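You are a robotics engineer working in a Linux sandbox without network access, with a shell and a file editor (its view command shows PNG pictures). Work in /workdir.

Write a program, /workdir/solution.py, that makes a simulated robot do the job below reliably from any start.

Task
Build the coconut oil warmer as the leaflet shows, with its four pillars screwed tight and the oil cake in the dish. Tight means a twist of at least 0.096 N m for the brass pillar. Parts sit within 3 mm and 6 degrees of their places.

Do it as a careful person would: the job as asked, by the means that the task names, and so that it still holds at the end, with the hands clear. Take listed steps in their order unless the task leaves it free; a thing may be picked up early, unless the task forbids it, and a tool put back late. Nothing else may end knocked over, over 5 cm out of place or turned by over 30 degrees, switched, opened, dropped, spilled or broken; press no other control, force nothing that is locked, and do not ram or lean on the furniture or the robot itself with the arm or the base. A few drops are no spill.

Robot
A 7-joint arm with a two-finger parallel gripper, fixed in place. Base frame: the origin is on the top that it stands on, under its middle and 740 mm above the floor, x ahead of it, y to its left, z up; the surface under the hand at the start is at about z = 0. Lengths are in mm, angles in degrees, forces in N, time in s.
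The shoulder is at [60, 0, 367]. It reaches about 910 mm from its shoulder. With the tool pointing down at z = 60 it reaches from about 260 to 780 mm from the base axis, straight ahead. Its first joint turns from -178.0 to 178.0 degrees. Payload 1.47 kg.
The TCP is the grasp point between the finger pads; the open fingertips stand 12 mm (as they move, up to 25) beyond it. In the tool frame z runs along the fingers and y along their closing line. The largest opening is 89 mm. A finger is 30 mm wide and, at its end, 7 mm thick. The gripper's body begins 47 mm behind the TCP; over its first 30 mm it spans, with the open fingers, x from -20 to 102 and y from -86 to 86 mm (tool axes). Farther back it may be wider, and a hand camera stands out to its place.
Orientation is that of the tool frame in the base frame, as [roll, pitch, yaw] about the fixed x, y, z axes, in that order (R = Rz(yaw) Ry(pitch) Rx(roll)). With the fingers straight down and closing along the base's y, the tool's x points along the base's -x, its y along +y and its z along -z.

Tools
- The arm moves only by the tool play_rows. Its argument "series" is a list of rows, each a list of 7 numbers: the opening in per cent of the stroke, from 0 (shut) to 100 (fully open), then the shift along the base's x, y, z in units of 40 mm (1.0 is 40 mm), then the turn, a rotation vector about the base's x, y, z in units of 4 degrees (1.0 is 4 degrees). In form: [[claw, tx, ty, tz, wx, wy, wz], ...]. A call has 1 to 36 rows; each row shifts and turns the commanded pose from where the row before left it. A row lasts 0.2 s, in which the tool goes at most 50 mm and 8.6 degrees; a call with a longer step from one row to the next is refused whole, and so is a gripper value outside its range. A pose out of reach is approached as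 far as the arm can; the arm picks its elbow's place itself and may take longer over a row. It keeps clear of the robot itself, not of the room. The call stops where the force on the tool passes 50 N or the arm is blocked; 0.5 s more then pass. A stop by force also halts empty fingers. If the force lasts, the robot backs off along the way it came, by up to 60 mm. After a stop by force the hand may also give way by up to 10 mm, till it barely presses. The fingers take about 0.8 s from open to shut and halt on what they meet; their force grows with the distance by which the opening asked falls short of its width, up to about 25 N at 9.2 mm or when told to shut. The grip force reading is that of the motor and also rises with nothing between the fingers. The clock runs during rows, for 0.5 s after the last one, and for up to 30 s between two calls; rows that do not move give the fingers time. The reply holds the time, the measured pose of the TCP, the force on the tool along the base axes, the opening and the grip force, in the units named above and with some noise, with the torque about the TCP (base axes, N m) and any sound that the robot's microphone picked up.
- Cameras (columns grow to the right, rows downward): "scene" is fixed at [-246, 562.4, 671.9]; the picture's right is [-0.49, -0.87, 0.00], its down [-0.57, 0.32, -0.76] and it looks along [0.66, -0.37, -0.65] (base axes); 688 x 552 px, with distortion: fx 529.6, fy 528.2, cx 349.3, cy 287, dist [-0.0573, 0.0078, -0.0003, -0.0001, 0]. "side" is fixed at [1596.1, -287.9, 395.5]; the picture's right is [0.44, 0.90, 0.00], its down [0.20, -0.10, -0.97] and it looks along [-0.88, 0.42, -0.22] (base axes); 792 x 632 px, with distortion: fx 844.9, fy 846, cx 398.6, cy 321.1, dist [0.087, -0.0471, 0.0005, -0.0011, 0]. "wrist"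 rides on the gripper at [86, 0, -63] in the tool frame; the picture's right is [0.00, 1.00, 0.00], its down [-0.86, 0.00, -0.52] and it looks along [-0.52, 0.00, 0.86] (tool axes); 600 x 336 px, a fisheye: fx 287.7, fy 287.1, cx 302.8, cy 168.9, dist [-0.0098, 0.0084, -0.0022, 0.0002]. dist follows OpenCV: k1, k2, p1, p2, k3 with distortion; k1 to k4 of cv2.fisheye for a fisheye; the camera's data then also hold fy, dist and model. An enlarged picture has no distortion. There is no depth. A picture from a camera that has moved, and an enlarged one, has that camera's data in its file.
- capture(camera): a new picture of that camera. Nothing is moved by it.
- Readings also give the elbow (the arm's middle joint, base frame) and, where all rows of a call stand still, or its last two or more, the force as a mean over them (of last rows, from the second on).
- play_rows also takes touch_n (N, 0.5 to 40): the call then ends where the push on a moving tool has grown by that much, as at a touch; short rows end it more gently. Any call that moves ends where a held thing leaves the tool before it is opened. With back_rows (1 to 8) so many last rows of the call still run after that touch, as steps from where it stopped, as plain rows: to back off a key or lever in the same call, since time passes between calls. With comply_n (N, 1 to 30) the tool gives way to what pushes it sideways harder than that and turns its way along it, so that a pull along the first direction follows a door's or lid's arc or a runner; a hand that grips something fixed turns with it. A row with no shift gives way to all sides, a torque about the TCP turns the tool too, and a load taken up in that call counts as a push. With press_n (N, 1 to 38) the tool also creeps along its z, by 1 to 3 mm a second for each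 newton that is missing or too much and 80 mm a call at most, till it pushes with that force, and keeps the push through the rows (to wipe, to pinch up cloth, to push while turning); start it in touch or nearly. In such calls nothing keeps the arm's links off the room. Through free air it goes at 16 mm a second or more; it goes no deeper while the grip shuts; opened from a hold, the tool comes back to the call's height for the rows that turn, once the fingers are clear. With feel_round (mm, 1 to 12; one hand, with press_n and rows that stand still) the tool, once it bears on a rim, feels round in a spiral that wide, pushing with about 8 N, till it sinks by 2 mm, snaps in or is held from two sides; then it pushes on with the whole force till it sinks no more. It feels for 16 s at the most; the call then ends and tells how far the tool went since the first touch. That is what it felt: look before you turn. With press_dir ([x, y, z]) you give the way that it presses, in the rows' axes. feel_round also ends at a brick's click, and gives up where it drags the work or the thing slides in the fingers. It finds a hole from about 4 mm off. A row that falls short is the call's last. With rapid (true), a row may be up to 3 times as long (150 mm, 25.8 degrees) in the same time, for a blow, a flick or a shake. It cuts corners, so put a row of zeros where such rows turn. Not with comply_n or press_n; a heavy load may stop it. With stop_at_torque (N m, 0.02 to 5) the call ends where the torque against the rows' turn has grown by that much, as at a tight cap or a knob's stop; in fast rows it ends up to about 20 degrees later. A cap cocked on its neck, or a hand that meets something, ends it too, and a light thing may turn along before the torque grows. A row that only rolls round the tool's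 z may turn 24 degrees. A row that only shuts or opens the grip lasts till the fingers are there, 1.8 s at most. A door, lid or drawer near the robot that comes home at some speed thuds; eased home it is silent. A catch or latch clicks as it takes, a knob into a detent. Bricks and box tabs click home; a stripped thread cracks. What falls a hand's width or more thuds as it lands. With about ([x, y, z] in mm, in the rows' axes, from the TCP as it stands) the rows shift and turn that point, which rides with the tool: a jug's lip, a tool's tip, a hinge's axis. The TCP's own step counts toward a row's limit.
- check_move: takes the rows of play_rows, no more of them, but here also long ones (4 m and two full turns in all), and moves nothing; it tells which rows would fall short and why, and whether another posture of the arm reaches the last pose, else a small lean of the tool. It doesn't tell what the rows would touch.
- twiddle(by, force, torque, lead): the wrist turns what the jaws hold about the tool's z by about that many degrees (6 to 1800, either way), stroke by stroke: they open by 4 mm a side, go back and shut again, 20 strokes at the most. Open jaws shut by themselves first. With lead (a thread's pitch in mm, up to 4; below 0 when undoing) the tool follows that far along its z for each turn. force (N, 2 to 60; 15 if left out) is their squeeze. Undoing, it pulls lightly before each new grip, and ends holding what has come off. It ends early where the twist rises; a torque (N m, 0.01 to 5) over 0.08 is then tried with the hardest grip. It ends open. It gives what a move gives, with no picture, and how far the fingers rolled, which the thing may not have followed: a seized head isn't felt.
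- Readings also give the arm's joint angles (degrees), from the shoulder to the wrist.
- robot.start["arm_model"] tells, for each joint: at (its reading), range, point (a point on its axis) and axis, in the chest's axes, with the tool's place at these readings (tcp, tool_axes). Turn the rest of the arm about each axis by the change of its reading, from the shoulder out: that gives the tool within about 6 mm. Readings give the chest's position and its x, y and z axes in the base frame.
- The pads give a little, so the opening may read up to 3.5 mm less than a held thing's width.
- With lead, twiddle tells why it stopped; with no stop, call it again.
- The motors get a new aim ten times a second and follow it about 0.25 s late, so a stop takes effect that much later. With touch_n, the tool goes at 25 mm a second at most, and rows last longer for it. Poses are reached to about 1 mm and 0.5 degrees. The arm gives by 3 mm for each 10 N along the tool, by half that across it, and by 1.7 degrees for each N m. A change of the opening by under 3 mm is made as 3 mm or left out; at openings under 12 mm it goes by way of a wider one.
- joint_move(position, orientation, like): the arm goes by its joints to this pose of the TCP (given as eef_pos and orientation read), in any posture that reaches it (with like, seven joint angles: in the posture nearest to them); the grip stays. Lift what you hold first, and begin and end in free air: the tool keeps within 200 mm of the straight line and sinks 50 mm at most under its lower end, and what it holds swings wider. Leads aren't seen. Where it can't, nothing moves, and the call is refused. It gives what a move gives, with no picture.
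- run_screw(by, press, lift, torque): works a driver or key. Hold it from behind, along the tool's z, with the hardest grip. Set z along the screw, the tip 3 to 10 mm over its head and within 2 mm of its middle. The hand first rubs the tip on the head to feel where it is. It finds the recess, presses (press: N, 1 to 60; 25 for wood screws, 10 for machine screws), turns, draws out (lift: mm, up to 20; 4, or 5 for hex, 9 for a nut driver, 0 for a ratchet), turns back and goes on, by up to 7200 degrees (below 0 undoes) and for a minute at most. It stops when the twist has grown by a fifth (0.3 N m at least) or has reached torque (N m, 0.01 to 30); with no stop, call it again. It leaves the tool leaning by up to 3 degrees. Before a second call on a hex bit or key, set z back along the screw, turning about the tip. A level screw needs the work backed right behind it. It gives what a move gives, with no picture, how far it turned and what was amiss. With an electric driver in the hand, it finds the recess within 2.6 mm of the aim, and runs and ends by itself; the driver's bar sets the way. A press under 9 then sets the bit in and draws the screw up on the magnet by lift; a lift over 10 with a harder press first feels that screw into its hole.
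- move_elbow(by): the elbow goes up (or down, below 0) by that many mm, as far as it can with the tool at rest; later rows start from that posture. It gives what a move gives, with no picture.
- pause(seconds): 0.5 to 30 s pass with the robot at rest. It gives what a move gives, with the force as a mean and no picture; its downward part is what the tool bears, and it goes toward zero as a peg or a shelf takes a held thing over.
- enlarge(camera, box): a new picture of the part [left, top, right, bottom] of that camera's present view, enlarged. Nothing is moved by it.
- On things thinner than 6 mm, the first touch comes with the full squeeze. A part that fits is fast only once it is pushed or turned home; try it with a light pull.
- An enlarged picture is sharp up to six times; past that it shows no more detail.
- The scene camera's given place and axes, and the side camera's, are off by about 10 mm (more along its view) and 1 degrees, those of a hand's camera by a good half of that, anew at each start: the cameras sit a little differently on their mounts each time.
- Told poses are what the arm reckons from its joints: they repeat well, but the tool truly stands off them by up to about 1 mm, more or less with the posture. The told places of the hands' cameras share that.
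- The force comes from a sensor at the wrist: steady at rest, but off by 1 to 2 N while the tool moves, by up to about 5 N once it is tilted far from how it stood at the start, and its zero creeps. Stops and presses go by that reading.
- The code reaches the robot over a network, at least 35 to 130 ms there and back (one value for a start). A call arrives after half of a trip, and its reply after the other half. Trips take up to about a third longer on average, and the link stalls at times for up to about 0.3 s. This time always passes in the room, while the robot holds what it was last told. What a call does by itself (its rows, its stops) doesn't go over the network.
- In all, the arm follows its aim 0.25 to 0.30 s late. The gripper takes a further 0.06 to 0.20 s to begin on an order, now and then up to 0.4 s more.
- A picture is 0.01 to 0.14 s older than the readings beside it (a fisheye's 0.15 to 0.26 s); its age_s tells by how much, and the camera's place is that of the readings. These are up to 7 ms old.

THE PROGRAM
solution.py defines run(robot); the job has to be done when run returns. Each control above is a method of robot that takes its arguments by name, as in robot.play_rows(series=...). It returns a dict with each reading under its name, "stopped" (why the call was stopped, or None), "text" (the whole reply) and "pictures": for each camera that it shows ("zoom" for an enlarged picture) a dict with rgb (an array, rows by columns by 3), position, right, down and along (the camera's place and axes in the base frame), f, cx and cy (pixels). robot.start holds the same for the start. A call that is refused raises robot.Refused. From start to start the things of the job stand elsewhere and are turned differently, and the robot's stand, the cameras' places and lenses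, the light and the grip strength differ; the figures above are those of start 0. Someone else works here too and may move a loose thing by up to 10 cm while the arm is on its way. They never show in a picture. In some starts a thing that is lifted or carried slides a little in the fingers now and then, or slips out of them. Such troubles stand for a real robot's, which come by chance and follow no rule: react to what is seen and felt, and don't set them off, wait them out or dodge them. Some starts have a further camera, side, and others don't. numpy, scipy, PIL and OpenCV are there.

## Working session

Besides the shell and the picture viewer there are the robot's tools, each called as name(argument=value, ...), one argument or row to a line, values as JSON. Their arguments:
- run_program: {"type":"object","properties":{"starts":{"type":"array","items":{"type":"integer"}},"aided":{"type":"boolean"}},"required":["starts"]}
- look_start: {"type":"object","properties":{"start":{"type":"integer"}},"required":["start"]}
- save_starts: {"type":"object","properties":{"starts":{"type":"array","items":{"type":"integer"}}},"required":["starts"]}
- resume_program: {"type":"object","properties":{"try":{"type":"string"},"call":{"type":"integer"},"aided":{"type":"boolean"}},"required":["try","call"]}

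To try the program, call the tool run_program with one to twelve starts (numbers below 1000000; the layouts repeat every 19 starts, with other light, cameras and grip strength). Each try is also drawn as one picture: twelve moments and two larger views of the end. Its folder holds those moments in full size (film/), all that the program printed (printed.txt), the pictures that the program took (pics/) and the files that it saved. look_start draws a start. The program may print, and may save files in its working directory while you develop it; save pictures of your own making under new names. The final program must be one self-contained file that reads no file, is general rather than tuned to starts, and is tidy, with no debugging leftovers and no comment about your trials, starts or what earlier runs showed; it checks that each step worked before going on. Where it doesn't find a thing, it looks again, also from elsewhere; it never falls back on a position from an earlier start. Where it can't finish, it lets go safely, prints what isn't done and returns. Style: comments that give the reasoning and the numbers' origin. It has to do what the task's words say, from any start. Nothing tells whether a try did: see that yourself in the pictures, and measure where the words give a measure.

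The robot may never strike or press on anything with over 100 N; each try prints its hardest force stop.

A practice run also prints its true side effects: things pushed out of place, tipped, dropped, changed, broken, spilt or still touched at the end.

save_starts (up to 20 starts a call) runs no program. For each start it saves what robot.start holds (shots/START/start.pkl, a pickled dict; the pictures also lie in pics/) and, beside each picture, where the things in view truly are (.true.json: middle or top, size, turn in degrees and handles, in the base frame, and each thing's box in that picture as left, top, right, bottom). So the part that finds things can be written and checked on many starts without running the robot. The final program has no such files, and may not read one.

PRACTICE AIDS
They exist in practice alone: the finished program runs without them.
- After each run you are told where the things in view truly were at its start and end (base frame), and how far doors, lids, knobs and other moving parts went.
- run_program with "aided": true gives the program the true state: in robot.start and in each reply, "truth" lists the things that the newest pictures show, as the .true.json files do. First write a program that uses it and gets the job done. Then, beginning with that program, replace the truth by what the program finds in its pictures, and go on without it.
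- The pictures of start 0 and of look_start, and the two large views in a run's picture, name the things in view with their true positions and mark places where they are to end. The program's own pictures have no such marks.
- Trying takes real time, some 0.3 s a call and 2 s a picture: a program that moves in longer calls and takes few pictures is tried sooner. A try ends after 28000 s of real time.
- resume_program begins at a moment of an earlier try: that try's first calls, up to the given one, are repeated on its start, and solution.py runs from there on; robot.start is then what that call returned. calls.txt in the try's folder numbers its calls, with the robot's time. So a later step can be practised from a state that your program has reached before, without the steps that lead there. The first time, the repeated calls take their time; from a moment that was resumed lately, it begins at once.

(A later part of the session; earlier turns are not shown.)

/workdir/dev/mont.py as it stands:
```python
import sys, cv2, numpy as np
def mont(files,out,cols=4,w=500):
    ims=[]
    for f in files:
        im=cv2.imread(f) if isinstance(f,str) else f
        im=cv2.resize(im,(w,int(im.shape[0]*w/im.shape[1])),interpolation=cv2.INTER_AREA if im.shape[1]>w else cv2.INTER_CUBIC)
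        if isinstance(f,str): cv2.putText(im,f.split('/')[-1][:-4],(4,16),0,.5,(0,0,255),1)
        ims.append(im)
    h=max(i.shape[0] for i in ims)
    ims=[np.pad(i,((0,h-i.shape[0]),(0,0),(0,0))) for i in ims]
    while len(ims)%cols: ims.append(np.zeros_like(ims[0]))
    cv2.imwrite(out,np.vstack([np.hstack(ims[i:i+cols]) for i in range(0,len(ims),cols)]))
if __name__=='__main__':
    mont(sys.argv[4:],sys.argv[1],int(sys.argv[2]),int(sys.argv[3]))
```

```bash
cd /workdir/dev; sed -n '301,$p' p5.py; cat tail.py drop.py mkres.py
```

```text
        choice = self.choose_seating(part, seats)
        if choice is None:
            return False
        seat, spin, _ = choice
        expected = self.hand_at(part, *choice)
        scout.travel(shift(z=HOVER) @ expected)
        self.check_hold(part)
        if seat.host and not scout.sight(self.slate):
            self.slate.lose()
            return True
        if seat.host not in (None, self.slate):
            scout.sight(seat.host, 1.5)
        goal = self.hand_at(part, *choice)
        # After a slide in the fingers, the room round the hand has to be judged anew.
        if not alike(goal, expected, 3, 3):
            return True
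        if not self.lower(part, *choice):
            raise Trouble(f"the {part.kind} won't go down into its place")
        part.put(seat.pose @ turn(z=spin), seat.host)
        arm.grip(arm.opening + 9)
        self.withdraw()
        return True

    def put_down(self, part):
        """Sets a part on the table for a new grip: upright, or else with its top toward the arm."""
        spots = [shift(*spot) for spot in self.world.free_spots()]
        on_side = shift(z=part.radius) @ turn(y=-90) @ shift(z=-part.height / 2)
        lying = [spot @ turn(z=polar(spot)[1] + yaw) @ on_side for spot in spots for yaw in (0, 30, -30)]
        if not any(self.place(part, [Seat(None, pose) for pose in poses]) for poses in (spots, lying)):
            raise Trouble(f"there is no way to put the {part.kind} down")

    def confirm(self, part, seat):
        """Whether a look shows the part in its seat. What isn't seen there counts as lost."""
        scout = self.scout
        if apart(self.arm.pose, seat.pose) > 250:
            scout.travel(next(scout.lookouts(seat.pose[:3, 3])))
        # A part that was found in its seat after a fall is taken to sit flat there.
        part.put(seat.pose @ turn(z=heading(part.pose[:, 0]) - heading(seat.pose[:, 0])), seat.host)
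        if not scout.sight(self.slate):
            self.slate.lose()
        # The slender parts lean as far as their fit allows.
        elif not (scout.sight(part, 0.8, sway=4) if part.height > 80 else scout.sight(part, seat.play)):
            part.lose()
        return part.pose is not None and seat.holds(part)

    def stand_over(self, place, opening):
        """Hovers with the tool upright over a place on the slate. Returns its turn there."""
        def weigh(attitude):
            poses = [shift(*place + [0, 0, up]) @ attitude for up in (HOVER, 0)]
            return (0, poses, attitude) if self.world.arm_fits(poses) else None

        attitudes = [tool_turn(yaw) for yaw in range(0, 360, 10)]
        attitude = self.cheapest([(awkwardness(shift(*place) @ a), [a]) for a in attitudes], weigh)
        if attitude is None:
            raise Trouble("the hand can't stand upright over the slate")
        self.scout.travel(shift(*place + [0, 0, HOVER]) @ attitude, opening)
        if not self.scout.sight(self.slate):
            self.slate.lose()
            raise Trouble("the slate has been moved")
        return attitude

    def screw_down(self, pillar, seat):
        """Grips a pillar that stands on its stud, and turns it till it is tight."""
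        arm = self.arm
        pillar.put(seat.pose, self.slate)
        # It is gripped high, so that the turning knuckles pass over its neighbours.
        attitude = self.stand_over(grasp_pose(pillar, 0, 0, -12)[:3, 3], GRIPS["pillar"][0] + 16)
        self.reach_for(shift(*grasp_pose(pillar, 0, 0, -12)[:3, 3]) @ attitude)
        # The thread takes four turns, and one call makes three.
        for _ in range(4):
            reply = arm.act("twiddle", by=1800, force=15, torque=TIGHT, lead=1)
            arm.claw = 100 * arm.opening / OPEN
            if "rose to the torque" in reply["text"]:
                seat.local = shift(*seat.local[:2, 3], SLATE_TOP)
                pillar.put(seat.pose, self.slate)
                return self.withdraw()
        raise Trouble("a pillar doesn't get tight")

    def centre_cake(self, cake, seat):
        """The cake may land up to 5 mm off the dish's middle. Shut fingertips slide it there."""
        top = (18 + fingertip(0)) * UP
        attitude = self.stand_over(cake.pose[:3, 3] + top, 0)
        self.drag(shift(*cake.pose[:3, 3] + top) @ attitude, seat.pose[:2, 3] - cake.pose[:2, 3], 2.7)
        cake.put(seat.pose, seat.host)

    # ---- the steps

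    def advance(self, part, seat):
        """Does what comes next for a part. True once it is seen where it belongs."""
        self.scout.search([thing for thing in self.world.things if thing.kind != "rest"])
        if part is self.world.held:
            part.likely[1:] = [seat.pose]
            if not self.place(part, [seat]):
                self.put_down(part)
        elif not seat.holds(part):
            self.pick(part)
        elif not self.confirm(part, seat):
            return False
        elif part.kind == "pillar" and seat.local[2, 3] > SLATE_TOP:
            self.screw_down(part, seat)
        elif part.kind == "cake" and apart(part.pose, seat.pose) > 1.8:
            self.centre_cake(part, seat)
        else:
            return True
        return False

    def lower_here(self):
        """Goes straight down till what is in the fingers touches something."""
        self.arm.follow([shift(z=-self.arm.pose[2, 3]) @ self.arm.pose], 5.0, touch_n=4)

    def recover(self):
        """Backs off after a trouble, and takes note of what is no longer where it was."""
        arm, part = self.arm, self.world.held
        arm.act("pause", seconds=1)
        self.balks.append(arm.pose)
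        if part and self.feels(part):
            arm.follow([shift(z=25) @ arm.pose], 6.0, touch_n=8)
            return
        if part and arm.opening > 3:        # it hangs by its very end
            self.lower_here()
        if part:
            part.lose()
        if arm.opening > 3 and arm.reading["gripper_force"] > 1:
            arm.grip(arm.opening + 9)
        if arm.pose[2, 3] < 250:
            arm.follow([arm.pose @ shift(z=-HOVER)], 8.0)
            if not part and self.scout.calibrated:
                self.scout.review()

    def persist(self, action):
        """Repeats an action till it says that it is done, and recovers from its troubles."""
        mishaps = 0
        for _ in range(5 * MISHAPS):
            try:
                if action():
                    return
            except (Trouble, self.robot.Refused):
                mishaps += 1
                if mishaps == MISHAPS:
                    raise
                self.recover()
        raise Trouble("it keeps coming out wrong")

    def prepare(self):
        if not self.scout.calibrated:
            self.scout.unfold()
            self.scout.calibrate()
        self.scout.survey()
        self.scout.search(self.world.loose)
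        return True

    def steps(self):
        """The leaflet's steps in their order, each as a part and its seat."""
        world, slate = self.world, self.slate
        pillars = [thing for thing in world.things if thing.kind == "pillar"]
        steps = [(pillar, Seat(slate, shift(*stud, 24), 6)) for pillar, stud in zip(pillars, STUDS)]
        steps += [(world["cup"], Seat(slate, shift(*RING, SLATE_TOP), 4, fall=1)),
                  (world["tealight"], Seat(world["cup"], shift(z=6), 8, fall=8)),
                  (world["chimney"], Seat(slate, shift(*RING, SLATE_TOP), 14)),
                  (world["plate"], Seat(slate, shift(*RING, SLATE_TOP + 78), 11)),
                  (world["dish"], Seat(world["plate"], shift(z=-2), 10)),
                  (world["cake"], Seat(world["dish"], shift(z=14), 28, fall=30, play=7)),
                  (world["lid"], Seat(world["dish"], shift(z=37), 5))]
        return steps + [(world[kind], Seat(slate, shift(*at, SLATE_TOP), 26)) for kind, at in SOCKETS.items()]

    def let_go(self):
        """Sets down what is in the hand: on a bare spot, or else right where it is."""
        arm, world = self.arm, self.world
        with contextlib.suppress(Trouble, self.robot.Refused):
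            self.recover()
            if world.held:
                self.put_down(world.held)
        if world.held:
            self.lower_here()
            arm.grip(arm.opening + 9)
            arm.follow([arm.pose @ shift(z=-HOVER)], 8.0)

    def build(self):
        left = self.steps()
        # At the end the parts that lie on top are checked once more, from well clear of them.
        on_top = left[-3:]
        try:
            self.persist(self.prepare)
            while left:
                self.persist(lambda: self.advance(*left[0]))
                left.pop(0)
            left = on_top
            self.scout.try_travel(next(self.scout.lookouts(self.slate.pose[:3, 3])))
            while left:
                self.persist(lambda: self.advance(*left[0]))
                left.pop(0)
        except (Trouble, self.robot.Refused) as trouble:
            self.let_go()
            print(f"Stopped, because {trouble}. Not done:", ", ".join(part.kind for part, _ in left))


def run(robot):
    Job(robot).build()


# ======== practice only
import pickle, traceback, time
np.set_printoptions(legacy='1.25',precision=2,suppress=True,linewidth=200)
_LOG=open('log.txt','w'); _D=[]; _J=[None]; _N=[0]; _E=[0,999,0,0]
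def log(*a):
    print(f"{_J[0].arm.reading['t']:6.1f}" if _J[0] else '',*a,file=_LOG,flush=True)
class Spy:
    def __init__(s,r): s.r=r; s.start=r.start; s.Refused=r.Refused
    def __getattr__(s,n):
        def f(**k):
            r=getattr(s.r,n)(**k); _N[0]+=1
            if 'elbow' in r and _J[0] and _J[0].scout.calibrated:
                e=np.array(r['elbow'])-SHOULDER; off=e@toward(heading(r['eef_pos']-SHOULDER)+90); L=_J[0].world['leaflet'].pose; _E[0]=max(_E[0],abs(off)); _E[2]+=n=='move_elbow'; _E[3]=max(_E[3],abs(r['joint angles'][4]))
                if L is not None: _E[1]=min(_E[1],290-(e+SHOULDER-L[:3,3])@toward(heading(L[:,0])+90))
                if abs(off)>80 or abs(r['joint angles'][4])>45: log(f'   #{_N[0]} ELBOW',n,round(off),np.round(r['joint angles']),np.round(r['eef_pos']))
            if n in('twiddle',) or r.get('stopped') or (n=='check_move' and 'every row is in reach' not in r['text']) or 'sound' in r['text'] or 'feel_round' in k:
                log(f'   #{_N[0]}',n,{a:b for a,b in k.items() if a!='series'},' | '.join(l for l in r['text'].split('\n') if not l.startswith(('chest','elbow','t:','gripper_f','joint','orientation','mean f','torque'))).replace('the force on the tool changed by as much as was asked','TOUCH').replace("; the commanded pose now lies on the row's line, as far along as the tool got",'')[:520])
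            return r
        return f
_match=match
def match(view,thing,riders,others,reach,pivot=None):
    p0=thing.pose; s=_match(view,thing,riders,others,reach,pivot); p1=thing.pose
    F=p0 if pivot is None else pivot; F=np.eye(4) if pivot is None else F
    if not hasattr(view,'id'): view.id=_N[0]+1000*sum(d['id']%1000==_N[0] for d in _D); _D.append(dict(id=view.id,pic=view.picture,mount=view.mount,balls=view.balls,fits=[],hand=_J[0].arm.pose,width=_J[0].arm.opening))
    held=thing.on is _J[0].arm.hand
    [d for d in _D if d['id']==view.id][0]['fits'].append(dict(kind=thing.kind,p0=p0,p1=p1,s=s,held=held,reach=list(reach),pivot=pivot,riders=[(r.kind,r.pose) for r in riders],others=[(r.kind,r.pose) for r in others]))
    if reach[0] not in (24,) and not (reach[2]==14) and (thing.on or thing.last_seen is None or s>.55): log(f"   #{view.id} fit {thing.kind}{' HELD' if held else ''} {s:.2f} d",(p1[:3,3]-p0[:3,3])@F[:3,:3],'rot',turn_between(p0,p1)@F[:3,:3],'at',p1[:3,3].round(1),f'lean {lean(p1):.0f}' if lean(p1)>5 else '')
    return s
def _wrap(cls,name,after=None):
    f=getattr(cls,name)
    def g(self,*a,**k):
        t=time.time()
        try: r=f(self,*a,**k)
        except Trouble as e:
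            if not hasattr(e,'seen'): e.seen=1; log(f'#{_N[0]}',name,'TROUBLE',str(e)[:90]); print(round(_J[0].arm.reading['t']),name,*[x.kind for x in a if isinstance(x,Thing)],str(e).replace('a move was stopped: stopped in row','')[:40])
            raise
        o=after(self,*a,r)
        if o is not None: log(f'#{_N[0]}',name,*[x.kind for x in a if isinstance(x,Thing)],o,f'({time.time()-t:.0f}s)')
        return r
    setattr(cls,name,g)
_st=lambda s,*a:f"{polar(s.arm.pose).round(0)} w{s.arm.opening} g{s.arm.reading['gripper_force']} e{(s.arm.reading['elbow']-SHOULDER)@toward(polar(s.arm.pose)[1]+90):.0f}"
_wrap(Job,'choose_grasp',lambda s,p,r:f"{polar(p.pose@r[0]).round()} open {r[1]} theta {180-lean(r[0]):.0f} out {r[2][:3,3].round()}" if r else 'NONE')
_wrap(Job,'choose_seating',lambda s,p,seats,r:f"{polar(s.hand_at(p,*r)).round()} fall {r[2]} {'' if r[0].host else 'RELAY'}" if r else 'NONE')
for n in 'pick drag recover screw_down centre_cake let_go'.split(): _wrap(Job,n,_st)
_S={}
def _done(s,p,seat,r):
    if not r: return None
    _K[0]+=1; _dump(s,p.kind)
    return f"DONE off {(p.pose[:3,3]-seat.pose[:3,3])}"
_K=[0]
def _dump(s,kind):
    W=s.world; ix=lambda t:None if t is None else -1 if t is W.hand else W.things.index(t)
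    st={k:v for k,v in s.robot.start.items() if k!='pictures'}; st['pictures']={k:{a:b for a,b in v.items() if a!='rgb'} for k,v in s.robot.start['pictures'].items()}
    _S[len(_S)]=dict(call=_N[0],kind=kind,done=_K[0],things=[(ix(t.on),t.local,t.likely) for t in W.things],table=W.table,mount=s.arm.mount,start=st); pickle.dump(_S,open('states.pkl','wb'))
_wrap(Job,'advance',_done)
_wrap(Job,'lower',lambda s,part,seat,spin,fall,r:f"{r} off {part.pose[:3,3]-seat.pose[:3,3]} lean {lean(part.pose):.1f} F {s.arm.reading['wrist_force']}")
_wrap(Scout,'calibrate',lambda s,r:f"{s.arm.mount[:3,3]} {turn_between(np.eye(4),s.arm.mount)}")
_wrap(Scout,'try_travel',lambda s,*a:None if a[-1] else f'NO WAY {polar(s.arm.aim).round()} {polar(a[0]).round()}')
_wrap(Scout,'spot_fallen',lambda s,v,p,r:'not found' if p.pose is None else f'FOUND {p.middle()} lean {lean(p.pose):.0f}')
_wrap(Job,'prepare',lambda s,r:{t.kind:(*t.pose[:2,3].round().astype(int).tolist(),round(heading(t.pose[:,0]))) for t in s.world.things[:10] if t.pose is not None})
_init=Job.__init__
def _i(self,robot): _init(self,robot); _J[0]=self
Job.__init__=_i
_run=run
def run(robot):
    t=time.time()
    try: _run(Spy(robot))
    except Exception as e:
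        print('END',repr(e)[:200]); log('END',repr(e),[f'{f.name}:{f.lineno}' for f in traceback.extract_tb(e.__traceback__) if f.name not in 'gf'])
        robot.capture(camera='wrist'); robot.capture(camera='scene')
    finally:
        for d in _D: d['pic']={**d['pic'],'rgb':cv2.imencode('.jpg',d['pic']['rgb'],[1,97,cv2.IMWRITE_JPEG_SAMPLING_FACTOR,cv2.IMWRITE_JPEG_SAMPLING_FACTOR_444])[1]}
        pickle.dump(_D,open('fits.pkl','wb')); print('sim',_J[0].arm.reading['t'],'real',round(time.time()-t),'elbow',np.round(_E))

# ---- deliberate drops, to practise the recovery
PLAN=__PLAN__
_cnt={}
def _letfall(job,why):
    a=job.arm; log('DROP',job.world.held.kind,why,job.world.held.pose[:3,3]); print('DROP',job.world.held.kind,why)
    w=np.random.default_rng(_N[0]).normal(size=2); w*=1.0/np.linalg.norm(w); job.robot.play_rows(series=[[0,0,0,.1,w[0],w[1],0]]*4+[[min(100,a.claw+100*(a.opening+14)/OPEN),0,0,0,0,0,0]]*3+[[min(100,a.claw+100*(a.opening+14)/OPEN),0,0,.3,-w[0],-w[1],0]]*4); job.robot.pause(seconds=1); a._read(job.robot.play_rows(series=[[0,0,0,0,0,0,0]]))
    _dump(job,job.world.held.kind)
    raise Trouble('the held thing left the tool')
def _plan(job):
    return PLAN[int(abs(job.robot.start['pictures']['scene']['position'][0])*10)%len(PLAN)]
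def _due(job,phase):
    p=job.world.held
    if p is None: return False
    key=(p.kind,phase); _cnt[key]=_cnt.get(key,0)+1
    return [p.kind,phase,_cnt[key]] in _plan(job)
_ch=Job.check_hold
def _check(s,part):
    over=getattr(part,'_n',0); part._n=over+1
    if _due(s,'lift' if apart(part.pose,part.likely[0])<60 else 'hover'): _letfall(s,'check')
    return _ch(s,part)
Job.check_hold=_check
_go=Arm.go
def _go2(s,path,step=40.0,**g):
    j=_J[0]
    if step==32.0 and len(path)>10 and _due(j,'way'):
        _go(s,path[:len(path)//2],step); _letfall(j,'way')
    return _go(s,path,step,**g)
Arm.go=_go2
import sys,pickle,base64,zlib
S=pickle.load(open(f'/workdir/runs/{sys.argv[1]}/states.pkl','rb')); n=int(sys.argv[2]); print([(k,v['kind'],v['call']) for k,v in S.items()]); st=S[n]; print(st['kind'],'call',st['call'])
open('res.py','w').write(f'''
import base64,zlib
_ST=pickle.loads(zlib.decompress(base64.b64decode({base64.b64encode(zlib.compress(pickle.dumps(st)))!r})))
_i0=Job.__init__
def _i1(s,robot):
    robot.start=_ST['start']; _i0(s,robot); W=s.world; _N[0]=_ST['call']
    _K[0]=_ST.get('done',{n+1})
    for t,(on,loc,*lk) in zip(W.things,_ST['things']): t.on=None if on is None else W.hand if on==-1 else W.things[on]; t.local=loc; t.likely=lk[0] if lk else []
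    L=W['leaflet']
    if L.pose[2,2]>.8: L.put(L.pose@turn(x=90))
    W.table=_ST['table']; s.arm.mount=_ST['mount']; s.scout.calibrated=True; s.arm.act('pause',seconds=.5); s.arm.claw=100*s.arm.opening/OPEN
Job.__init__=_i1
def _prep(s):
    if s.world.held: s.arm.claw=0; s.recover()
    return True
Job.prepare=_prep
_steps=Job.steps
Job.steps=lambda s:_steps(s)[_ST.get('done',{n+1}):]
''')
```

```bash
cd /workdir; sed -n '95,273p' runs/025_start14/log.txt | cut -c1-260
```

```text
 536.3 #195 screw_down pillar [ 357.   37.  180. -119.    0.   -0.] w28.1 g0.1 e-16 (135s)
 536.3    #196 fit slate 0.83 d [0.24 0.11 0.  ] rot [0.   0.   0.07] at [429.6 194.6   0. ] 
 536.3    #197 fit pillar 0.94 d [-0.23  0.21  0.  ] rot [-0.19 -0.09 -0.  ] at [344.6 215.   20. ] 
 536.3 #197 advance pillar DONE off [-0.23  0.21  0.  ] (4s)
 536.3 #198 choose_grasp pillar [704.  17.  74.   3.  -0.  -0.] open 34 theta 0 out [ 0.  0. 45.] (2s)
 545.4    #203 fit rack 0.85 d [-0.23  0.31  0.  ] rot [ 0.    0.   -0.13] at [676.5 233.3   0. ] 
 545.4    #204 fit pillar 0.81 d [-0.75 -0.59 -0.  ] rot [-0.31  0.49  0.  ] at [731.9 205.    5. ] 
 559.4    #212 fit pillar HELD 0.91 d [ 1.57 -0.07 -1.61] rot [0.4 0.7 0. ] at [732.6 204.8  50.7] 
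 559.4 #212 pick pillar [703.  17. 119.   3.  -1.  -0.] w17.9 g27.6 e17 (32s)
 559.4 #213 choose_seating pillar [448.  39.  92.  -4.  -1.  -0.] fall 0  (1s)
 562.9    #216 play_rows {} eef_pos: [408.5, 280.8, 172.2] | wrist_force: [-1.0, 0.6, -0.5] | width: 0.0 | stopped in row 15: the held thing left the tool; the commanded pose is now the measured one
 566.5 #216 try_travel TROUBLE a move was stopped: stopped in row 15: the held thing left the tool; the commanded pose is
 571.0 #218 recover [448.  39. 253.  -4.  -1.  -1.] w0.0 g22.1 e2 (4s)
 574.6    #228 fit pillar 0.94 d [ 1.14  6.12 -2.93] rot [ 2.31 14.13  0.  ] at [510.1 465.    6.4] lean 86
 574.6    #229 fit pillar 0.93 d [ 6.92 -8.24  0.  ] rot [0.   0.   6.66] at [509.7 464.5   9. ] lean 90
 574.6    #230 fit pillar 0.60 d [  1.35   3.07 -11.97] rot [ 1.59  1.17 -0.  ] at [530.  454.2 -10. ] lean 16
 574.6    #231 fit pillar 0.60 d [-0.04  2.43  0.  ] rot [-0.    0.   -2.65] at [506.5 461.   26. ] lean 90
 574.6 #239 spot_fallen pillar not found (40s)
 595.5    #259 fit pillar 0.97 d [ 3.96 -4.75  0.  ] rot [-0.    0.    6.72] at [509.7 464.9   9. ] lean 90
 595.5    #260 fit pillar 0.75 d [6.54 2.54 0.  ] rot [-0.    0.    1.86] at [575.7 423.3   9. ] lean 90
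 595.5    #262 fit pillar 0.97 d [19.93  6.18 14.26] rot [  1.39 -18.27   0.  ] at [509.5 464.9   9.2] lean 90
 595.5 #264 spot_fallen pillar not found (38s)
 613.5    #272 fit pillar 1.00 d [ 2.92 -1.66  0.  ] rot [-0.    0.    6.64] at [509.5 464.7   9. ] lean 90
 613.5    #273 fit pillar 0.60 d [  4.7    4.84 -11.77] rot [ 3.75 -4.52 -0.  ] at [525.2 460.3   0.3] lean 68
 613.5    #275 fit pillar 0.60 d [ 3.28 -2.83 -2.88] rot [-5.   -2.35 -0.  ] at [571.1 407.   30.3] lean 106
 613.5    #276 fit pillar 0.60 d [8.16 8.19 0.  ] rot [0.   0.   8.44] at [573.5 419.8   9. ] lean 90
 613.5    #277 fit pillar 1.00 d [-2.61  9.64 -9.39] rot [ 1.73 17.51  0.  ] at [509.4 465.4   8. ] lean 90
 613.5 #277 spot_fallen pillar not found (24s)
 625.6 #291 spot_fallen pillar not found (24s)
 636.1    #300 fit pillar 0.57 d [ 4.59 -3.89  0.  ] rot [0. 0. 0.] at [515. 460.  89.] lean 180
 636.1    #302 fit pillar 0.87 d [-1.14 -0.91  0.73] rot [ 1.21 17.18  0.  ] at [509.9 464.7   9.7] lean 89
 636.1    #305 fit pillar 0.66 d [  1.55 -10.66   0.  ] rot [ 0.   -0.   -7.85] at [576.5 422.9   9. ] lean 90
 636.1 #305 spot_fallen pillar not found (24s)
 647.4    #317 fit pillar 0.75 d [9.42 0.83 0.  ] rot [0.   0.   1.73] at [576.4 423.3   9. ] lean 90
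 647.4    #318 fit pillar 0.63 d [-3.06  0.8   0.  ] rot [0.   0.   0.42] at [496.2 461.9  21. ] lean 90
 647.4    #319 fit pillar 0.97 d [ 7.02 -6.31  0.  ] rot [-0.   -0.    6.59] at [510.5 465.    9. ] lean 90
 647.4    #320 fit pillar 0.57 d [17.78 -7.75  6.26] rot [ -1.22 -11.84  -0.  ] at [576.5 421.   13.7] lean 96
 647.4    #321 fit pillar 0.68 d [ 2.28  1.58 12.1 ] rot [-2.91  2.56  0.  ] at [480.8 462.8  49.8] lean 132
 647.4 #322 spot_fallen pillar not found (28s)
 658.7    #332 fit pillar 0.69 d [-0.4   1.94  0.  ] rot [-0.   -0.   -2.46] at [499.7 469.   21. ] lean 90
 658.7    #333 fit pillar 0.74 d [ 9.11 -1.12  0.  ] rot [0.   0.   1.76] at [576.9 423.4   9. ] lean 90
 658.7    #334 fit pillar 0.65 d [21.87 -2.14  4.4 ] rot [ -2.96 -12.82  -0.  ] at [580.5 420.7  10.4] lean 95
 658.7 #335 spot_fallen pillar FOUND [537.55 445.69  21.  ] lean 90 (22s)
 658.7 #336 choose_grasp pillar [652.  43.  39. -75. -15.  -0.] open 34 theta 75 out [ 0.  0. 45.] (1s)
 678.7 #345 pick pillar [657.  42. 116. -73. -15.   0.] w34.3 g0.0 e-8 (15s)
 691.0    #358 fit pillar 0.58 d [23.16 -3.53  5.8 ] rot [ -3.14 -14.54  -0.  ] at [575.2 422.7   8.7] lean 93
 691.0    #359 fit pillar 0.66 d [-4.54  2.87 -0.85] rot [ 0.22 17.06 -0.  ] at [508.8 463.   12.5] lean 89
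 691.0    #360 fit pillar 0.86 d [ 6.57 -9.02  0.  ] rot [-0.    0.    6.67] at [509.5 464.6   9. ] lean 90
 691.0    #361 fit pillar 0.63 d [ 4.82 -2.19  0.  ] rot [-0.    0.    1.37] at [575.2 422.6   9. ] lean 90
 691.0    #366 fit pillar 0.56 d [22.09 -3.96  4.81] rot [ -3.04 -13.12  -0.  ] at [575.2 422.6  10. ] lean 95
 691.0    #370 fit pillar 0.58 d [13.48 -5.64  0.  ] rot [ 0.  -0.  -2.9] at [507.4 461.7   9. ] lean 90
 691.0 #370 spot_fallen pillar not found (36s)
 711.4    #381 fit pillar 0.70 d [ 2.64 -1.23  0.  ] rot [ 0.    0.   -0.05] at [502.3 467.8  21. ] lean 90
 711.4 #381 spot_fallen pillar FOUND [540.17 444.43  21.  ] lean 90 (4s)
 711.4 #382 choose_grasp pillar [653.  43.  39. -75. -15.  -0.] open 34 theta 75 out [ 0.  0. 45.] (1s)
 729.4 #393 pick pillar [659.  41. 117. -73. -15.  -0.] w33.5 g0.1 e16 (18s)
 742.8    #406 fit pillar 0.65 d [ 6.06 -3.91  0.  ] rot [-0.   -0.   -0.11] at [508.4 463.9  21. ] lean 90
 742.8 #406 spot_fallen pillar FOUND [546.18 440.44  21.  ] lean 90 (6s)
 742.8 #407 choose_grasp pillar [650.  42.  37. -74.  -0.  20.] open 34 theta 90 out [ 38. -24.   0.] (3s)
 756.9 #416 pick pillar [624.  41. 112. -73.  -0.  20.] w34.1 g0.2 e20 (15s)
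 768.7    #431 fit pillar 0.60 d [ 1.95 -1.89 -1.63] rot [-0.77 11.43  0.  ] at [508.1 461.    6.1] lean 83
 768.7    #432 fit pillar 0.63 d [21.24  0.13 13.55] rot [ -3.4  -14.78   0.  ] at [575.2 423.2   8.2] lean 93
 768.7    #433 fit pillar 0.56 d [ 10.44 -11.19   0.  ] rot [-0.    0.    4.08] at [510.  465.2   9. ] lean 90
 768.7    #434 fit pillar 0.69 d [  0.69 -11.04   0.  ] rot [ 0.   -0.   -7.97] at [575.4 423.1   9. ] lean 90
 768.7    #438 fit pillar 0.63 d [ 1.89  2.87 -1.78] rot [ 0.02 11.01  0.  ] at [509.1 462.7   6.1] lean 83
 768.7    #440 fit pillar 0.91 d [ 7.22 -9.12  0.  ] rot [-0.   -0.    6.72] at [509.5 464.8   9. ] lean 90
 768.7 #443 spot_fallen pillar not found (37s)
 789.4    #454 fit pillar 0.74 d [ 3.01 -1.28  0.  ] rot [ 0.    0.   -0.05] at [502.7 467.8  21. ] lean 90
 789.4 #454 spot_fallen pillar FOUND [540.53 444.37  21.  ] lean 90 (5s)
 789.4 #455 choose_grasp pillar [654.  43.  39. -75. -15.  -0.] open 34 theta 75 out [ 0.  0. 45.] (1s)
 807.0 #466 pick pillar [658.  41. 117. -73. -15.   0.] w33.5 g0.0 e19 (18s)
 820.3    #479 fit pillar 0.57 d [ 6.79 -5.4   0.  ] rot [-0.    0.    0.19] at [509.1 462.4  21. ] lean 90
 820.3 #479 spot_fallen pillar FOUND [547.04 439.16  21.  ] lean 90 (6s)
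 820.3 #480 choose_grasp pillar [650.  42.  37. -73.  -0.  20.] open 34 theta 90 out [ 38. -24.   0.] (3s)
 834.3 #489 pick pillar [624.  41. 112. -73.  -0.  20.] w33.5 g0.1 e29 (15s)
 845.9 #504 spot_fallen pillar FOUND [547.05 439.17  21.  ] lean 90 (10s)
 845.9 #505 choose_grasp pillar [650.  42.  37. -76.  -0.  20.] open 34 theta 90 out [ 37. -25.   0.] (3s)
 862.1 #515 pick pillar [623.  41. 112. -75.  -0.  20.] w34.1 g0.0 e29 (17s)
 875.1 #529 spot_fallen pillar FOUND [547.52 439.81  21.  ] lean 90 (7s)
 875.1 #530 choose_grasp pillar [651.  42.  37. -75.  -0.  20.] open 34 theta 90 out [ 38. -24.   0.] (3s)
 889.5 #539 pick pillar [625.  41. 112. -74.   0.  20.] w34.3 g0.1 e28 (16s)
 901.3    #552 fit pillar 0.61 d [ 1.18 -1.17  0.  ] rot [-0.    0.   -0.31] at [509.5 462.7  21. ] lean 90
 901.3 #552 spot_fallen pillar FOUND [547.23 439.07  21.  ] lean 90 (8s)
 901.3 #553 choose_grasp pillar [650.  42.  37. -74.  -0.  20.] open 34 theta 90 out [ 38. -24.   0.] (3s)
 915.7 #562 pick pillar [623.  41. 113. -73.  -0.  20.] w34.1 g0.1 e28 (16s)
 927.5 #575 spot_fallen pillar FOUND [547.38 439.09  21.  ] lean 90 (7s)
 927.5 #576 choose_grasp pillar [650.  42.  37. -74.  -0.  20.] open 34 theta 90 out [ 38. -24.   0.] (3s)
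 941.9 #585 pick pillar [623.  41. 112. -73.   0.  20.] w34.1 g0.0 e28 (15s)
 941.9 #586 choose_grasp pillar [653.  41.  40. -74.  20.  -0.] open 34 theta 70 out [ 0.  0. 45.] (1s)
 941.9    #588 ELBOW play_rows 87 [ 69.  46. -28.  98.  19.  31.  66.] [529. 430. 115.]
 949.8 #593 pick pillar [645.  43. 115. -76.  20.  -0.] w34.1 g0.1 e50 (11s)
 959.9    #604 fit pillar 0.57 d [ 7.81 -4.06  0.  ] rot [-0.   -0.   -2.05] at [510.1 463.7  21. ] lean 90
 959.9    #606 fit pillar 0.57 d [ 5.67 -4.34  0.  ] rot [ 0.   -0.   -0.06] at [508.3 463.4  21. ] lean 90
 959.9    #607 fit pillar 0.56 d [0.48 0.37 0.  ] rot [ 0.    0.   -0.55] at [509.6 462.8  21. ] lean 90
 959.9 #611 spot_fallen pillar FOUND [544.3  437.32  21.  ] lean 90 (19s)
 959.9 #612 choose_grasp pillar [653.  42.  38. -74.  -0.  -0.] open 34 theta 90 out [-38.  24.  -0.] (2s)
 974.4 #621 pick pillar [652.  42. 118. -74.   0.  -0.] w33.5 g0.0 e8 (15s)
 986.6    #633 fit pillar 0.60 d [ 6.2  -3.52  0.  ] rot [-0.  -0.  -1.8] at [508.5 464.3  21. ] lean 90
 986.6    #636 fit pillar 0.60 d [-1.01  1.38  0.  ] rot [ 0.   -0.   -0.47] at [508.1 463.8  21. ] lean 90
 986.6    #643 fit pillar 0.60 d [ 0.3   6.29 -1.21] rot [ 4.83 15.26  0.  ] at [510.3 465.    7.8] lean 87
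 986.6    #647 fit pillar 0.89 d [  7.85 -12.75   0.  ] rot [0.   0.   6.58] at [509.5 464.5   9. ] lean 90
 986.6    #650 fit pillar 0.72 d [-0.23  5.58 -1.39] rot [ 4.04 15.4  -0.  ] at [510.1 464.8   8.2] lean 87
 986.6    #652 fit pillar 0.91 d [ 7.37 -9.07  0.  ] rot [-0.    0.    6.63] at [509.5 464.5   9. ] lean 90
 986.6 #655 spot_fallen pillar not found (44s)
1009.0    #666 fit pillar 0.65 d [ 2.81 -1.7   0.  ] rot [ 0.   -0.    0.08] at [502.5 467.3  21. ] lean 90
1009.0 #666 spot_fallen pillar FOUND [540.39 444.04  21.  ] lean 90 (4s)
1009.0 #667 choose_grasp pillar [653.  43.  39. -75. -15.  -0.] open 34 theta 75 out [ 0.  0. 45.] (1s)
1026.8 #678 pick pillar [659.  41. 117. -73. -15.  -0.] w34.3 g0.0 e-0 (16s)
1039.0    #690 fit pillar 0.61 d [ 5.66 -3.93  0.  ] rot [ 0.   -0.   -0.18] at [508.  463.9  21. ] lean 90
1039.0 #690 spot_fallen pillar FOUND [545.76 440.38  21.  ] lean 90 (6s)
1039.0 #691 choose_grasp pillar [650.  42.  37. -74.  -0.  20.] open 34 theta 90 out [ 38. -24.   0.] (3s)
1053.0 #700 pick pillar [623.  41. 112. -73.   0.  20.] w34.1 g0.1 e27 (16s)
1064.8    #712 fit pillar 0.56 d [ 5.92 -3.8   0.  ] rot [-0.   -0.   -0.26] at [508.2 464.   21. ] lean 90
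1064.8 #713 spot_fallen pillar FOUND [547.69 439.88  21.  ] lean 90 (7s)
1064.8 #714 choose_grasp pillar [651.  42.  37. -74.  -0.  20.] open 34 theta 90 out [ 38. -24.   0.] (4s)
1079.6    #723 fit pillar 0.61 d [-3.23 -2.62  0.  ] rot [-0.   -0.    0.11] at [582.  413.3  21. ] lean 90
1079.6 #723 pick pillar [625.  41. 112. -74.   0.  20.] w34.1 g0.0 e28 (16s)
1091.4    #736 fit pillar 0.58 d [ 1.25 -1.08  0.  ] rot [ 0.    0.   -0.24] at [509.6 462.8  21. ] lean 90
1091.4 #736 spot_fallen pillar FOUND [547.33 439.2   21.  ] lean 90 (9s)
1091.4 #737 choose_grasp pillar [650.  42.  37. -74.  -0.  20.] open 34 theta 90 out [ 38. -24.   0.] (3s)
1105.7    #745 fit pillar 0.56 d [-0.73 -6.36  0.  ] rot [ 0.   -0.   -0.72] at [508.9 456.5  21. ] lean 90
1116.9 #754 pick TROUBLE the fingers closed to 0.0 mm on the pillar
1132.4    #764 fit cup 0.98 d [ 0.06 -0.36  0.  ] rot [0. 0. 0.] at [355.  406.2   0. ] 
1132.4    #765 fit cake 1.00 d [12.39 10.14  0.  ] rot [0. 0. 0.] at [603.4 435.3   0. ] 
1132.4 #765 recover [558.  41. 399.   0.  31.  -0.] w88.9 g0.1 e-7 (17s)
1132.4 #766 choose_grasp pillar [650.  42.  39. -75. -15.  -0.] open 34 theta 75 out [ 0.  0. 45.] (1s)
1145.1 #775 pick pillar [656.  40. 117. -73. -15.  -0.] w33.5 g0.2 e3 (13s)
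1157.3    #789 fit pillar 0.60 d [ 5.23 -4.53  0.  ] rot [-0.    0.   -1.91] at [507.9 463.2  21. ] lean 90
1157.3    #790 fit pillar 0.62 d [-0.08 -0.44  0.  ] rot [ 0.    0.   -1.82] at [509. 462.  21.] lean 90
1157.3    #791 fit pillar 0.58 d [-1.02 -1.97  0.  ] rot [-0.   -0.    0.45] at [509.  461.9  21. ] lean 90
1157.3    #796 fit pillar 0.57 d [ 6.93 -4.85  0.  ] rot [-0.  -0.  -2.2] at [509.4 462.5  21. ] lean 90
1157.3    #801 fit pillar 0.63 d [-0.3   2.17  0.  ] rot [0.   0.   1.78] at [574.9 421.6   9. ] lean 90
1157.3    #802 fit pillar 0.77 d [1.47 5.22 0.  ] rot [-0.    0.   -3.12] at [508.9 463.3   9. ] lean 90
1157.3    #803 fit pillar 0.71 d [17.69  3.45  2.48] rot [ 0.67 -7.34  0.  ] at [509.1 462.6  14.9] lean 101
1157.3 #806 spot_fallen pillar FOUND [546.53 439.51   9.  ] lean 90 (38s)
1157.3 #807 choose_grasp pillar [656.  42.  26. -74.  -0.  -0.] open 34 theta 90 out [ 0.  0. 45.] (1s)
1177.2    #815 fit pillar 0.91 d [-0.41  0.62  0.  ] rot [ 0.    0.   -0.05] at [508.5 463.9   9. ] lean 90
1177.2    #816 fit pillar 0.79 d [-9.65  6.53  0.  ] rot [0.   0.   0.02] at [574.5 422.3   9. ] lean 90
1186.2 #821 pick TROUBLE the fingers closed to 0.0 mm on the pillar
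1201.5    #831 fit cup 0.97 d [ 0.16 -0.05  0.  ] rot [0. 0. 0.] at [355.2 406.1   0. ] 
1201.5    #832 fit cake 1.00 d [0.19 0.02 0.  ] rot [0. 0. 0.] at [603.6 435.3   0. ] 
1201.5 #832 recover [573.  42. 399.   0.  31.  -0.] w88.9 g0.0 e-3 (15s)
1201.5 #833 choose_grasp pillar [656.  42.  26. 105.   0.  -0.] open 34 theta 90 out [ 0.  0. 45.] (1s)
1216.5 #843 pick pillar [655.  42. 107. 105.   0.  -0.] w34.1 g0.1 e18 (14s)
1230.8    #872 fit pillar 0.66 d [-4.19  4.89  0.  ] rot [-0.   -0.   -4.72] at [459.1 498.7   9. ] lean 90
1230.8    #876 fit pillar 0.71 d [22.11  0.13 -1.46] rot [  1.38 -13.13  -0.  ] at [458.8 498.1  12. ] lean 95
1230.8    #878 fit pillar 0.72 d [ 0.11 -0.52  0.  ] rot [ 0.   -0.   -3.48] at [458.8 498.4   9. ] lean 90
1230.8    #880 fit pillar 0.66 d [-5.93  7.91  0.  ] rot [-0.   -0.    1.26] at [524.5 456.2   9. ] lean 90
1230.8    #881 fit pillar 0.72 d [12.04  0.67  1.54] rot [ 0.21 -0.05  0.  ] at [459.6 496.7  20.6] lean 108
1230.8 #883 spot_fallen pillar FOUND [496.29 474.39   9.  ] lean 90 (50s)
1230.8 #884 choose_grasp pillar [644.  47.  26. -80.  -0.  -0.] open 34 theta 90 out [ 0.  0. 45.] (1s)
1255.0    #892 fit pillar 0.93 d [-0.57  0.38  0.  ] rot [-0.    0.   -0.11] at [458.3 498.8   9. ] lean 90
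1255.0    #893 fit pillar 0.68 d [-9.89  6.07  0.  ] rot [-0.  -0.  -0.2] at [523.9 456.4   9. ] lean 90
1269.5    #904 fit pillar HELD 0.93 d [-0.61  0.24 -0.04] rot [ 3.   -0.39 -0.  ] at [457.6 498.   53.8] lean 90
1269.5 #904 pick pillar [643.  48.  71. -80.   0.  -0.] w17.7 g28.5 e36 (28s)
1269.5 #904 choose_seating pillar NONE (0s)
1269.5 #904 choose_seating pillar NONE (0s)
1269.5 #904 choose_seating pillar NONE (0s)
1269.5 #904 advance TROUBLE there is no way to put the pillar down
1273.2 #906 recover [643.  48.  96. -80.   0.  -0.] w17.7 g28.4 e36 (4s)
1273.2 #906 choose_seating pillar NONE (0s)
1273.2 #906 choose_seating pillar NONE (0s)
1273.2 #906 choose_seating pillar NONE (0s)
1273.2 #906 advance TROUBLE there is no way to put the pillar down
1276.7 #908 recover [644.  48. 121. -80.   0.  -0.] w17.7 g27.7 e36 (4s)
1276.7 #908 choose_seating pillar NONE (0s)
1276.7 #908 choose_seating pillar NONE (0s)
1276.7 #908 choose_seating pillar NONE (0s)
1276.7 #908 advance TROUBLE there is no way to put the pillar down
1280.1 #910 recover [644.  48. 146. -80.   0.  -0.] w17.7 g27.2 e39 (4s)
1280.1 #910 choose_seating pillar NONE (0s)
1280.1 #910 choose_seating pillar NONE (0s)
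1280.1 #910 choose_seating pillar NONE (0s)
1280.1 #910 advance TROUBLE there is no way to put the pillar down
1283.5 #912 recover [644.  47. 171. -80.   0.  -0.] w17.7 g28.2 e37 (4s)
1283.5 #912 choose_seating pillar NONE (0s)
1283.5 #912 choose_seating pillar NONE (0s)
1283.5    #913 play_rows {'touch_n': 4} eef_pos: [493.7, 475.9, 28.7] | wrist_force: [-0.4, 0.4, -2.9] | width: 17.7 | stopped in row 31: TOUCH
1294.5 #915 let_go [644.  48. 109. -80.  -0.   0.] w26.8 g0.0 e36 (15s)
```

View /workdir/runs/025_start14/film.png

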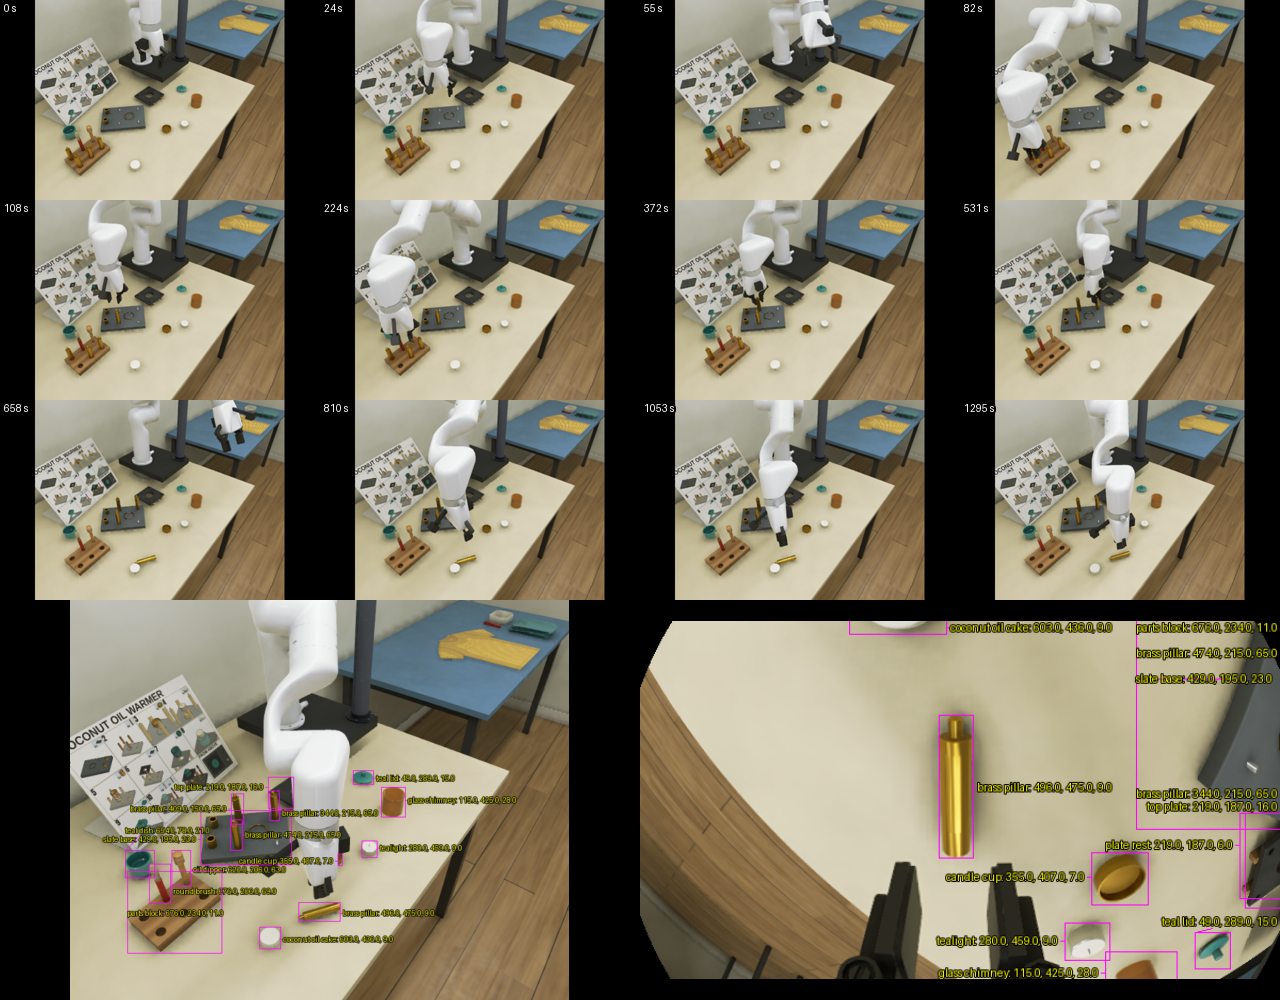

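```bash
cd /workdir; sed -n '810,835p' runs/025_start14/calls.txt | cut -c1-220; ls runs/025_start14/film; cat runs/025_start14/printed.txt; for d in runs/0{1[5-9],20,21,22,25}_*; do echo "$d: $(grep -a -c 'left the tool\|slipped' $d/printed.txt) $(grep -a 'left the\|slipped' $d/printed.txt | cut -c1-50| tr '\n' ';')"; done
```

```text
810 1170.5 s play_rows
811 1172.3 s play_rows
812 1174.2 s play_rows
813 1176.1 s play_rows
814 1177.2 s pause
815 1177.3 s enlarge
816 1177.6 s enlarge
817 1178.6 s play_rows
818 1182.7 s play_rows
819 1183.6 s play_rows
820 1185.0 s play_rows
821 1186.2 s pause
822 1187.8 s pause
823 1190.7 s play_rows
824 1190.9 s check_move
825 1192.9 s play_rows
826 1194.8 s play_rows
827 1196.7 s play_rows
828 1198.5 s play_rows
829 1200.4 s play_rows
830 1201.5 s pause
831 1201.7 s enlarge
832 1201.9 s enlarge
833 1202.7 s check_move
834 1202.9 s check_move
835 1205.0 s play_rows
00_0s.png
01_24s.png
02_55s.png
03_82s.png
04_108s.png
05_224s.png
06_372s.png
07_531s.png
08_658s.png
09_810s.png
10_1053s.png
11_1295s.png
566 try_travel  15: the held thing left the tool; the c
1117 pick pillar the fingers closed to 0.0 mm on the pill
1186 pick pillar the fingers closed to 0.0 mm on the pill
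1270 advance pillar there is no way to put the pillar down
1273 advance pillar there is no way to put the pillar down
1277 advance pillar there is no way to put the pillar down
1280 advance pillar there is no way to put the pillar down
Stopped, because there is no way to put the pillar down. Not done: pillar, cup, tealight, chimney, plate, dish, cake, lid, dipper, brush
sim 1294.5 real 1875 elbow [ 91. 315.   3.  39.]
runs/015_start0: 1 END Trouble('a move was stopped: stopped in row 7:;
runs/015_start12: 0 
runs/015_start18: 0 
runs/015_start3: 0 
runs/015_start5: 0 
runs/015_start6: 0 
runs/016_start18: 0 
runs/016_start3: 2 946 pick cake the cake has slipped out;958 advance cake the cake has slipped out;
runs/016_start5: 1 924 advance cake the cake has slipped out;
runs/016_start6: 0 
runs/017_start13: 0 
runs/017_start2: 0 
runs/017_start3: 0 
runs/017_start6: 0 
runs/017_start7: 0 
runs/017_start9: 0 
runs/018_start13: 0 
runs/019_start0: 1 933 pick cake  6: the held thing left the tool; th;
runs/019_start12: 0 
runs/019_start20: 0 
runs/019_start23: 1 1011 pick cake  3: the held thing left the tool; t;
runs/019_start27: 0 
runs/019_start9: 0 
runs/020_start12: 3 90 advance pillar the held thing left the tool;245 try_travel the held thing left the tool;578 pick pillar  7: the held thing left the tool; ;
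runs/020_start23: 2 112 try_travel the held thing left the tool;172 advance pillar the held thing left the tool;
runs/020_start27: 2 89 try_travel the held thing left the tool;462 advance pillar the held thing left the tool;
runs/020_start3: 2 98 try_travel the held thing left the tool;136 advance pillar the held thing left the tool;
runs/021_start12: 1 92 try_travel the held thing left the tool;
runs/021_start23: 1 107 try_travel the held thing left the tool;
runs/021_start27: 1 96 try_travel the held thing left the tool;
runs/021_start3: 2 95 try_travel the held thing left the tool;212 try_travel the held thing left the tool;
runs/022_start10: 0 
runs/022_start11: 1 550 pick pillar  8: the held thing left the tool; ;
runs/022_start14: 0 
runs/022_start15: 0 
runs/022_start16: 0 
runs/022_start17: 0 
runs/022_start4: 0 
runs/022_start8: 0 
runs/025_start14: 1 566 try_travel  15: the held thing left the tool; ;
runs/025_start19: 1 898 pick plate  6: the held thing left the tool; t;
runs/025_start21: 0 
runs/025_start22: 0 
runs/025_start24: 1 945 pick dish  8: the held thing left the tool; th;
runs/025_start25: 0 
runs/025_start35: 4 412 try_travel  5: the held thing left the tool; t;614 try_travel  10: the held thing left the tool; ;801 pick cup  8: the held thing left the tool; the;828 pick cup  7: the held thing left the tool; the;
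runs/025_start36: 0 
runs/025_start42: 0 
```

```bash
cd /workdir/dev; cat sh.py; python3 sh.py 025_start14 3 420 228 259 815 745 892 904
```

```text
import sys,pickle,glob
exec(open('/workdir/dev/final.py').read())
from mont import mont
np.set_printoptions(precision=2,suppress=True,linewidth=170)
def load(run):
    D=pickle.load(open(glob.glob(f'/workdir/runs/{run}*')[0]+'/fits.pkl','rb')) if not run.endswith('pkl') else pickle.load(open(run,'rb'))
    return D
def vw(d):
    p=dict(d['pic']); p['rgb']=cv2.imdecode(p['rgb'],1); return View(p,d['mount'],d['balls'])
def draw(v,things,others=[],k=2):
    im=cv2.resize(v.picture['rgb'][...,::-1],None,fx=k,fy=k,interpolation=cv2.INTER_CUBIC)
    if things:
      for u in v.project(v.outline(things,others)[0]): cv2.circle(im,(int((u[0]*k+(k-1)/2)*16),int((u[1]*k+(k-1)/2)*16)),40,(255,0,255),-1,cv2.LINE_AA,4)
    return im
TH=lambda L:[Thing(k,p) for k,p in L]
if __name__=='__main__':
    D={d['id']:d for d in load(sys.argv[1]+'/fits.pkl' if '/' in sys.argv[1] else sys.argv[1])}; ims=[]
    for i in sys.argv[4:]:
        d=D[int(i)]; f=d['fits'][-1] if d['fits'] else None
        im=draw(vw(d),[Thing(f['kind'],f['p1'])]+TH(f['riders']),TH(f['others'])) if f else draw(vw(d),[])
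        cv2.putText(im,i,(10,50),0,1.6,(0,0,255),3); ims.append(im)
    mont(ims,'/workdir/v/a.png',int(sys.argv[2]),int(sys.argv[3]))
```

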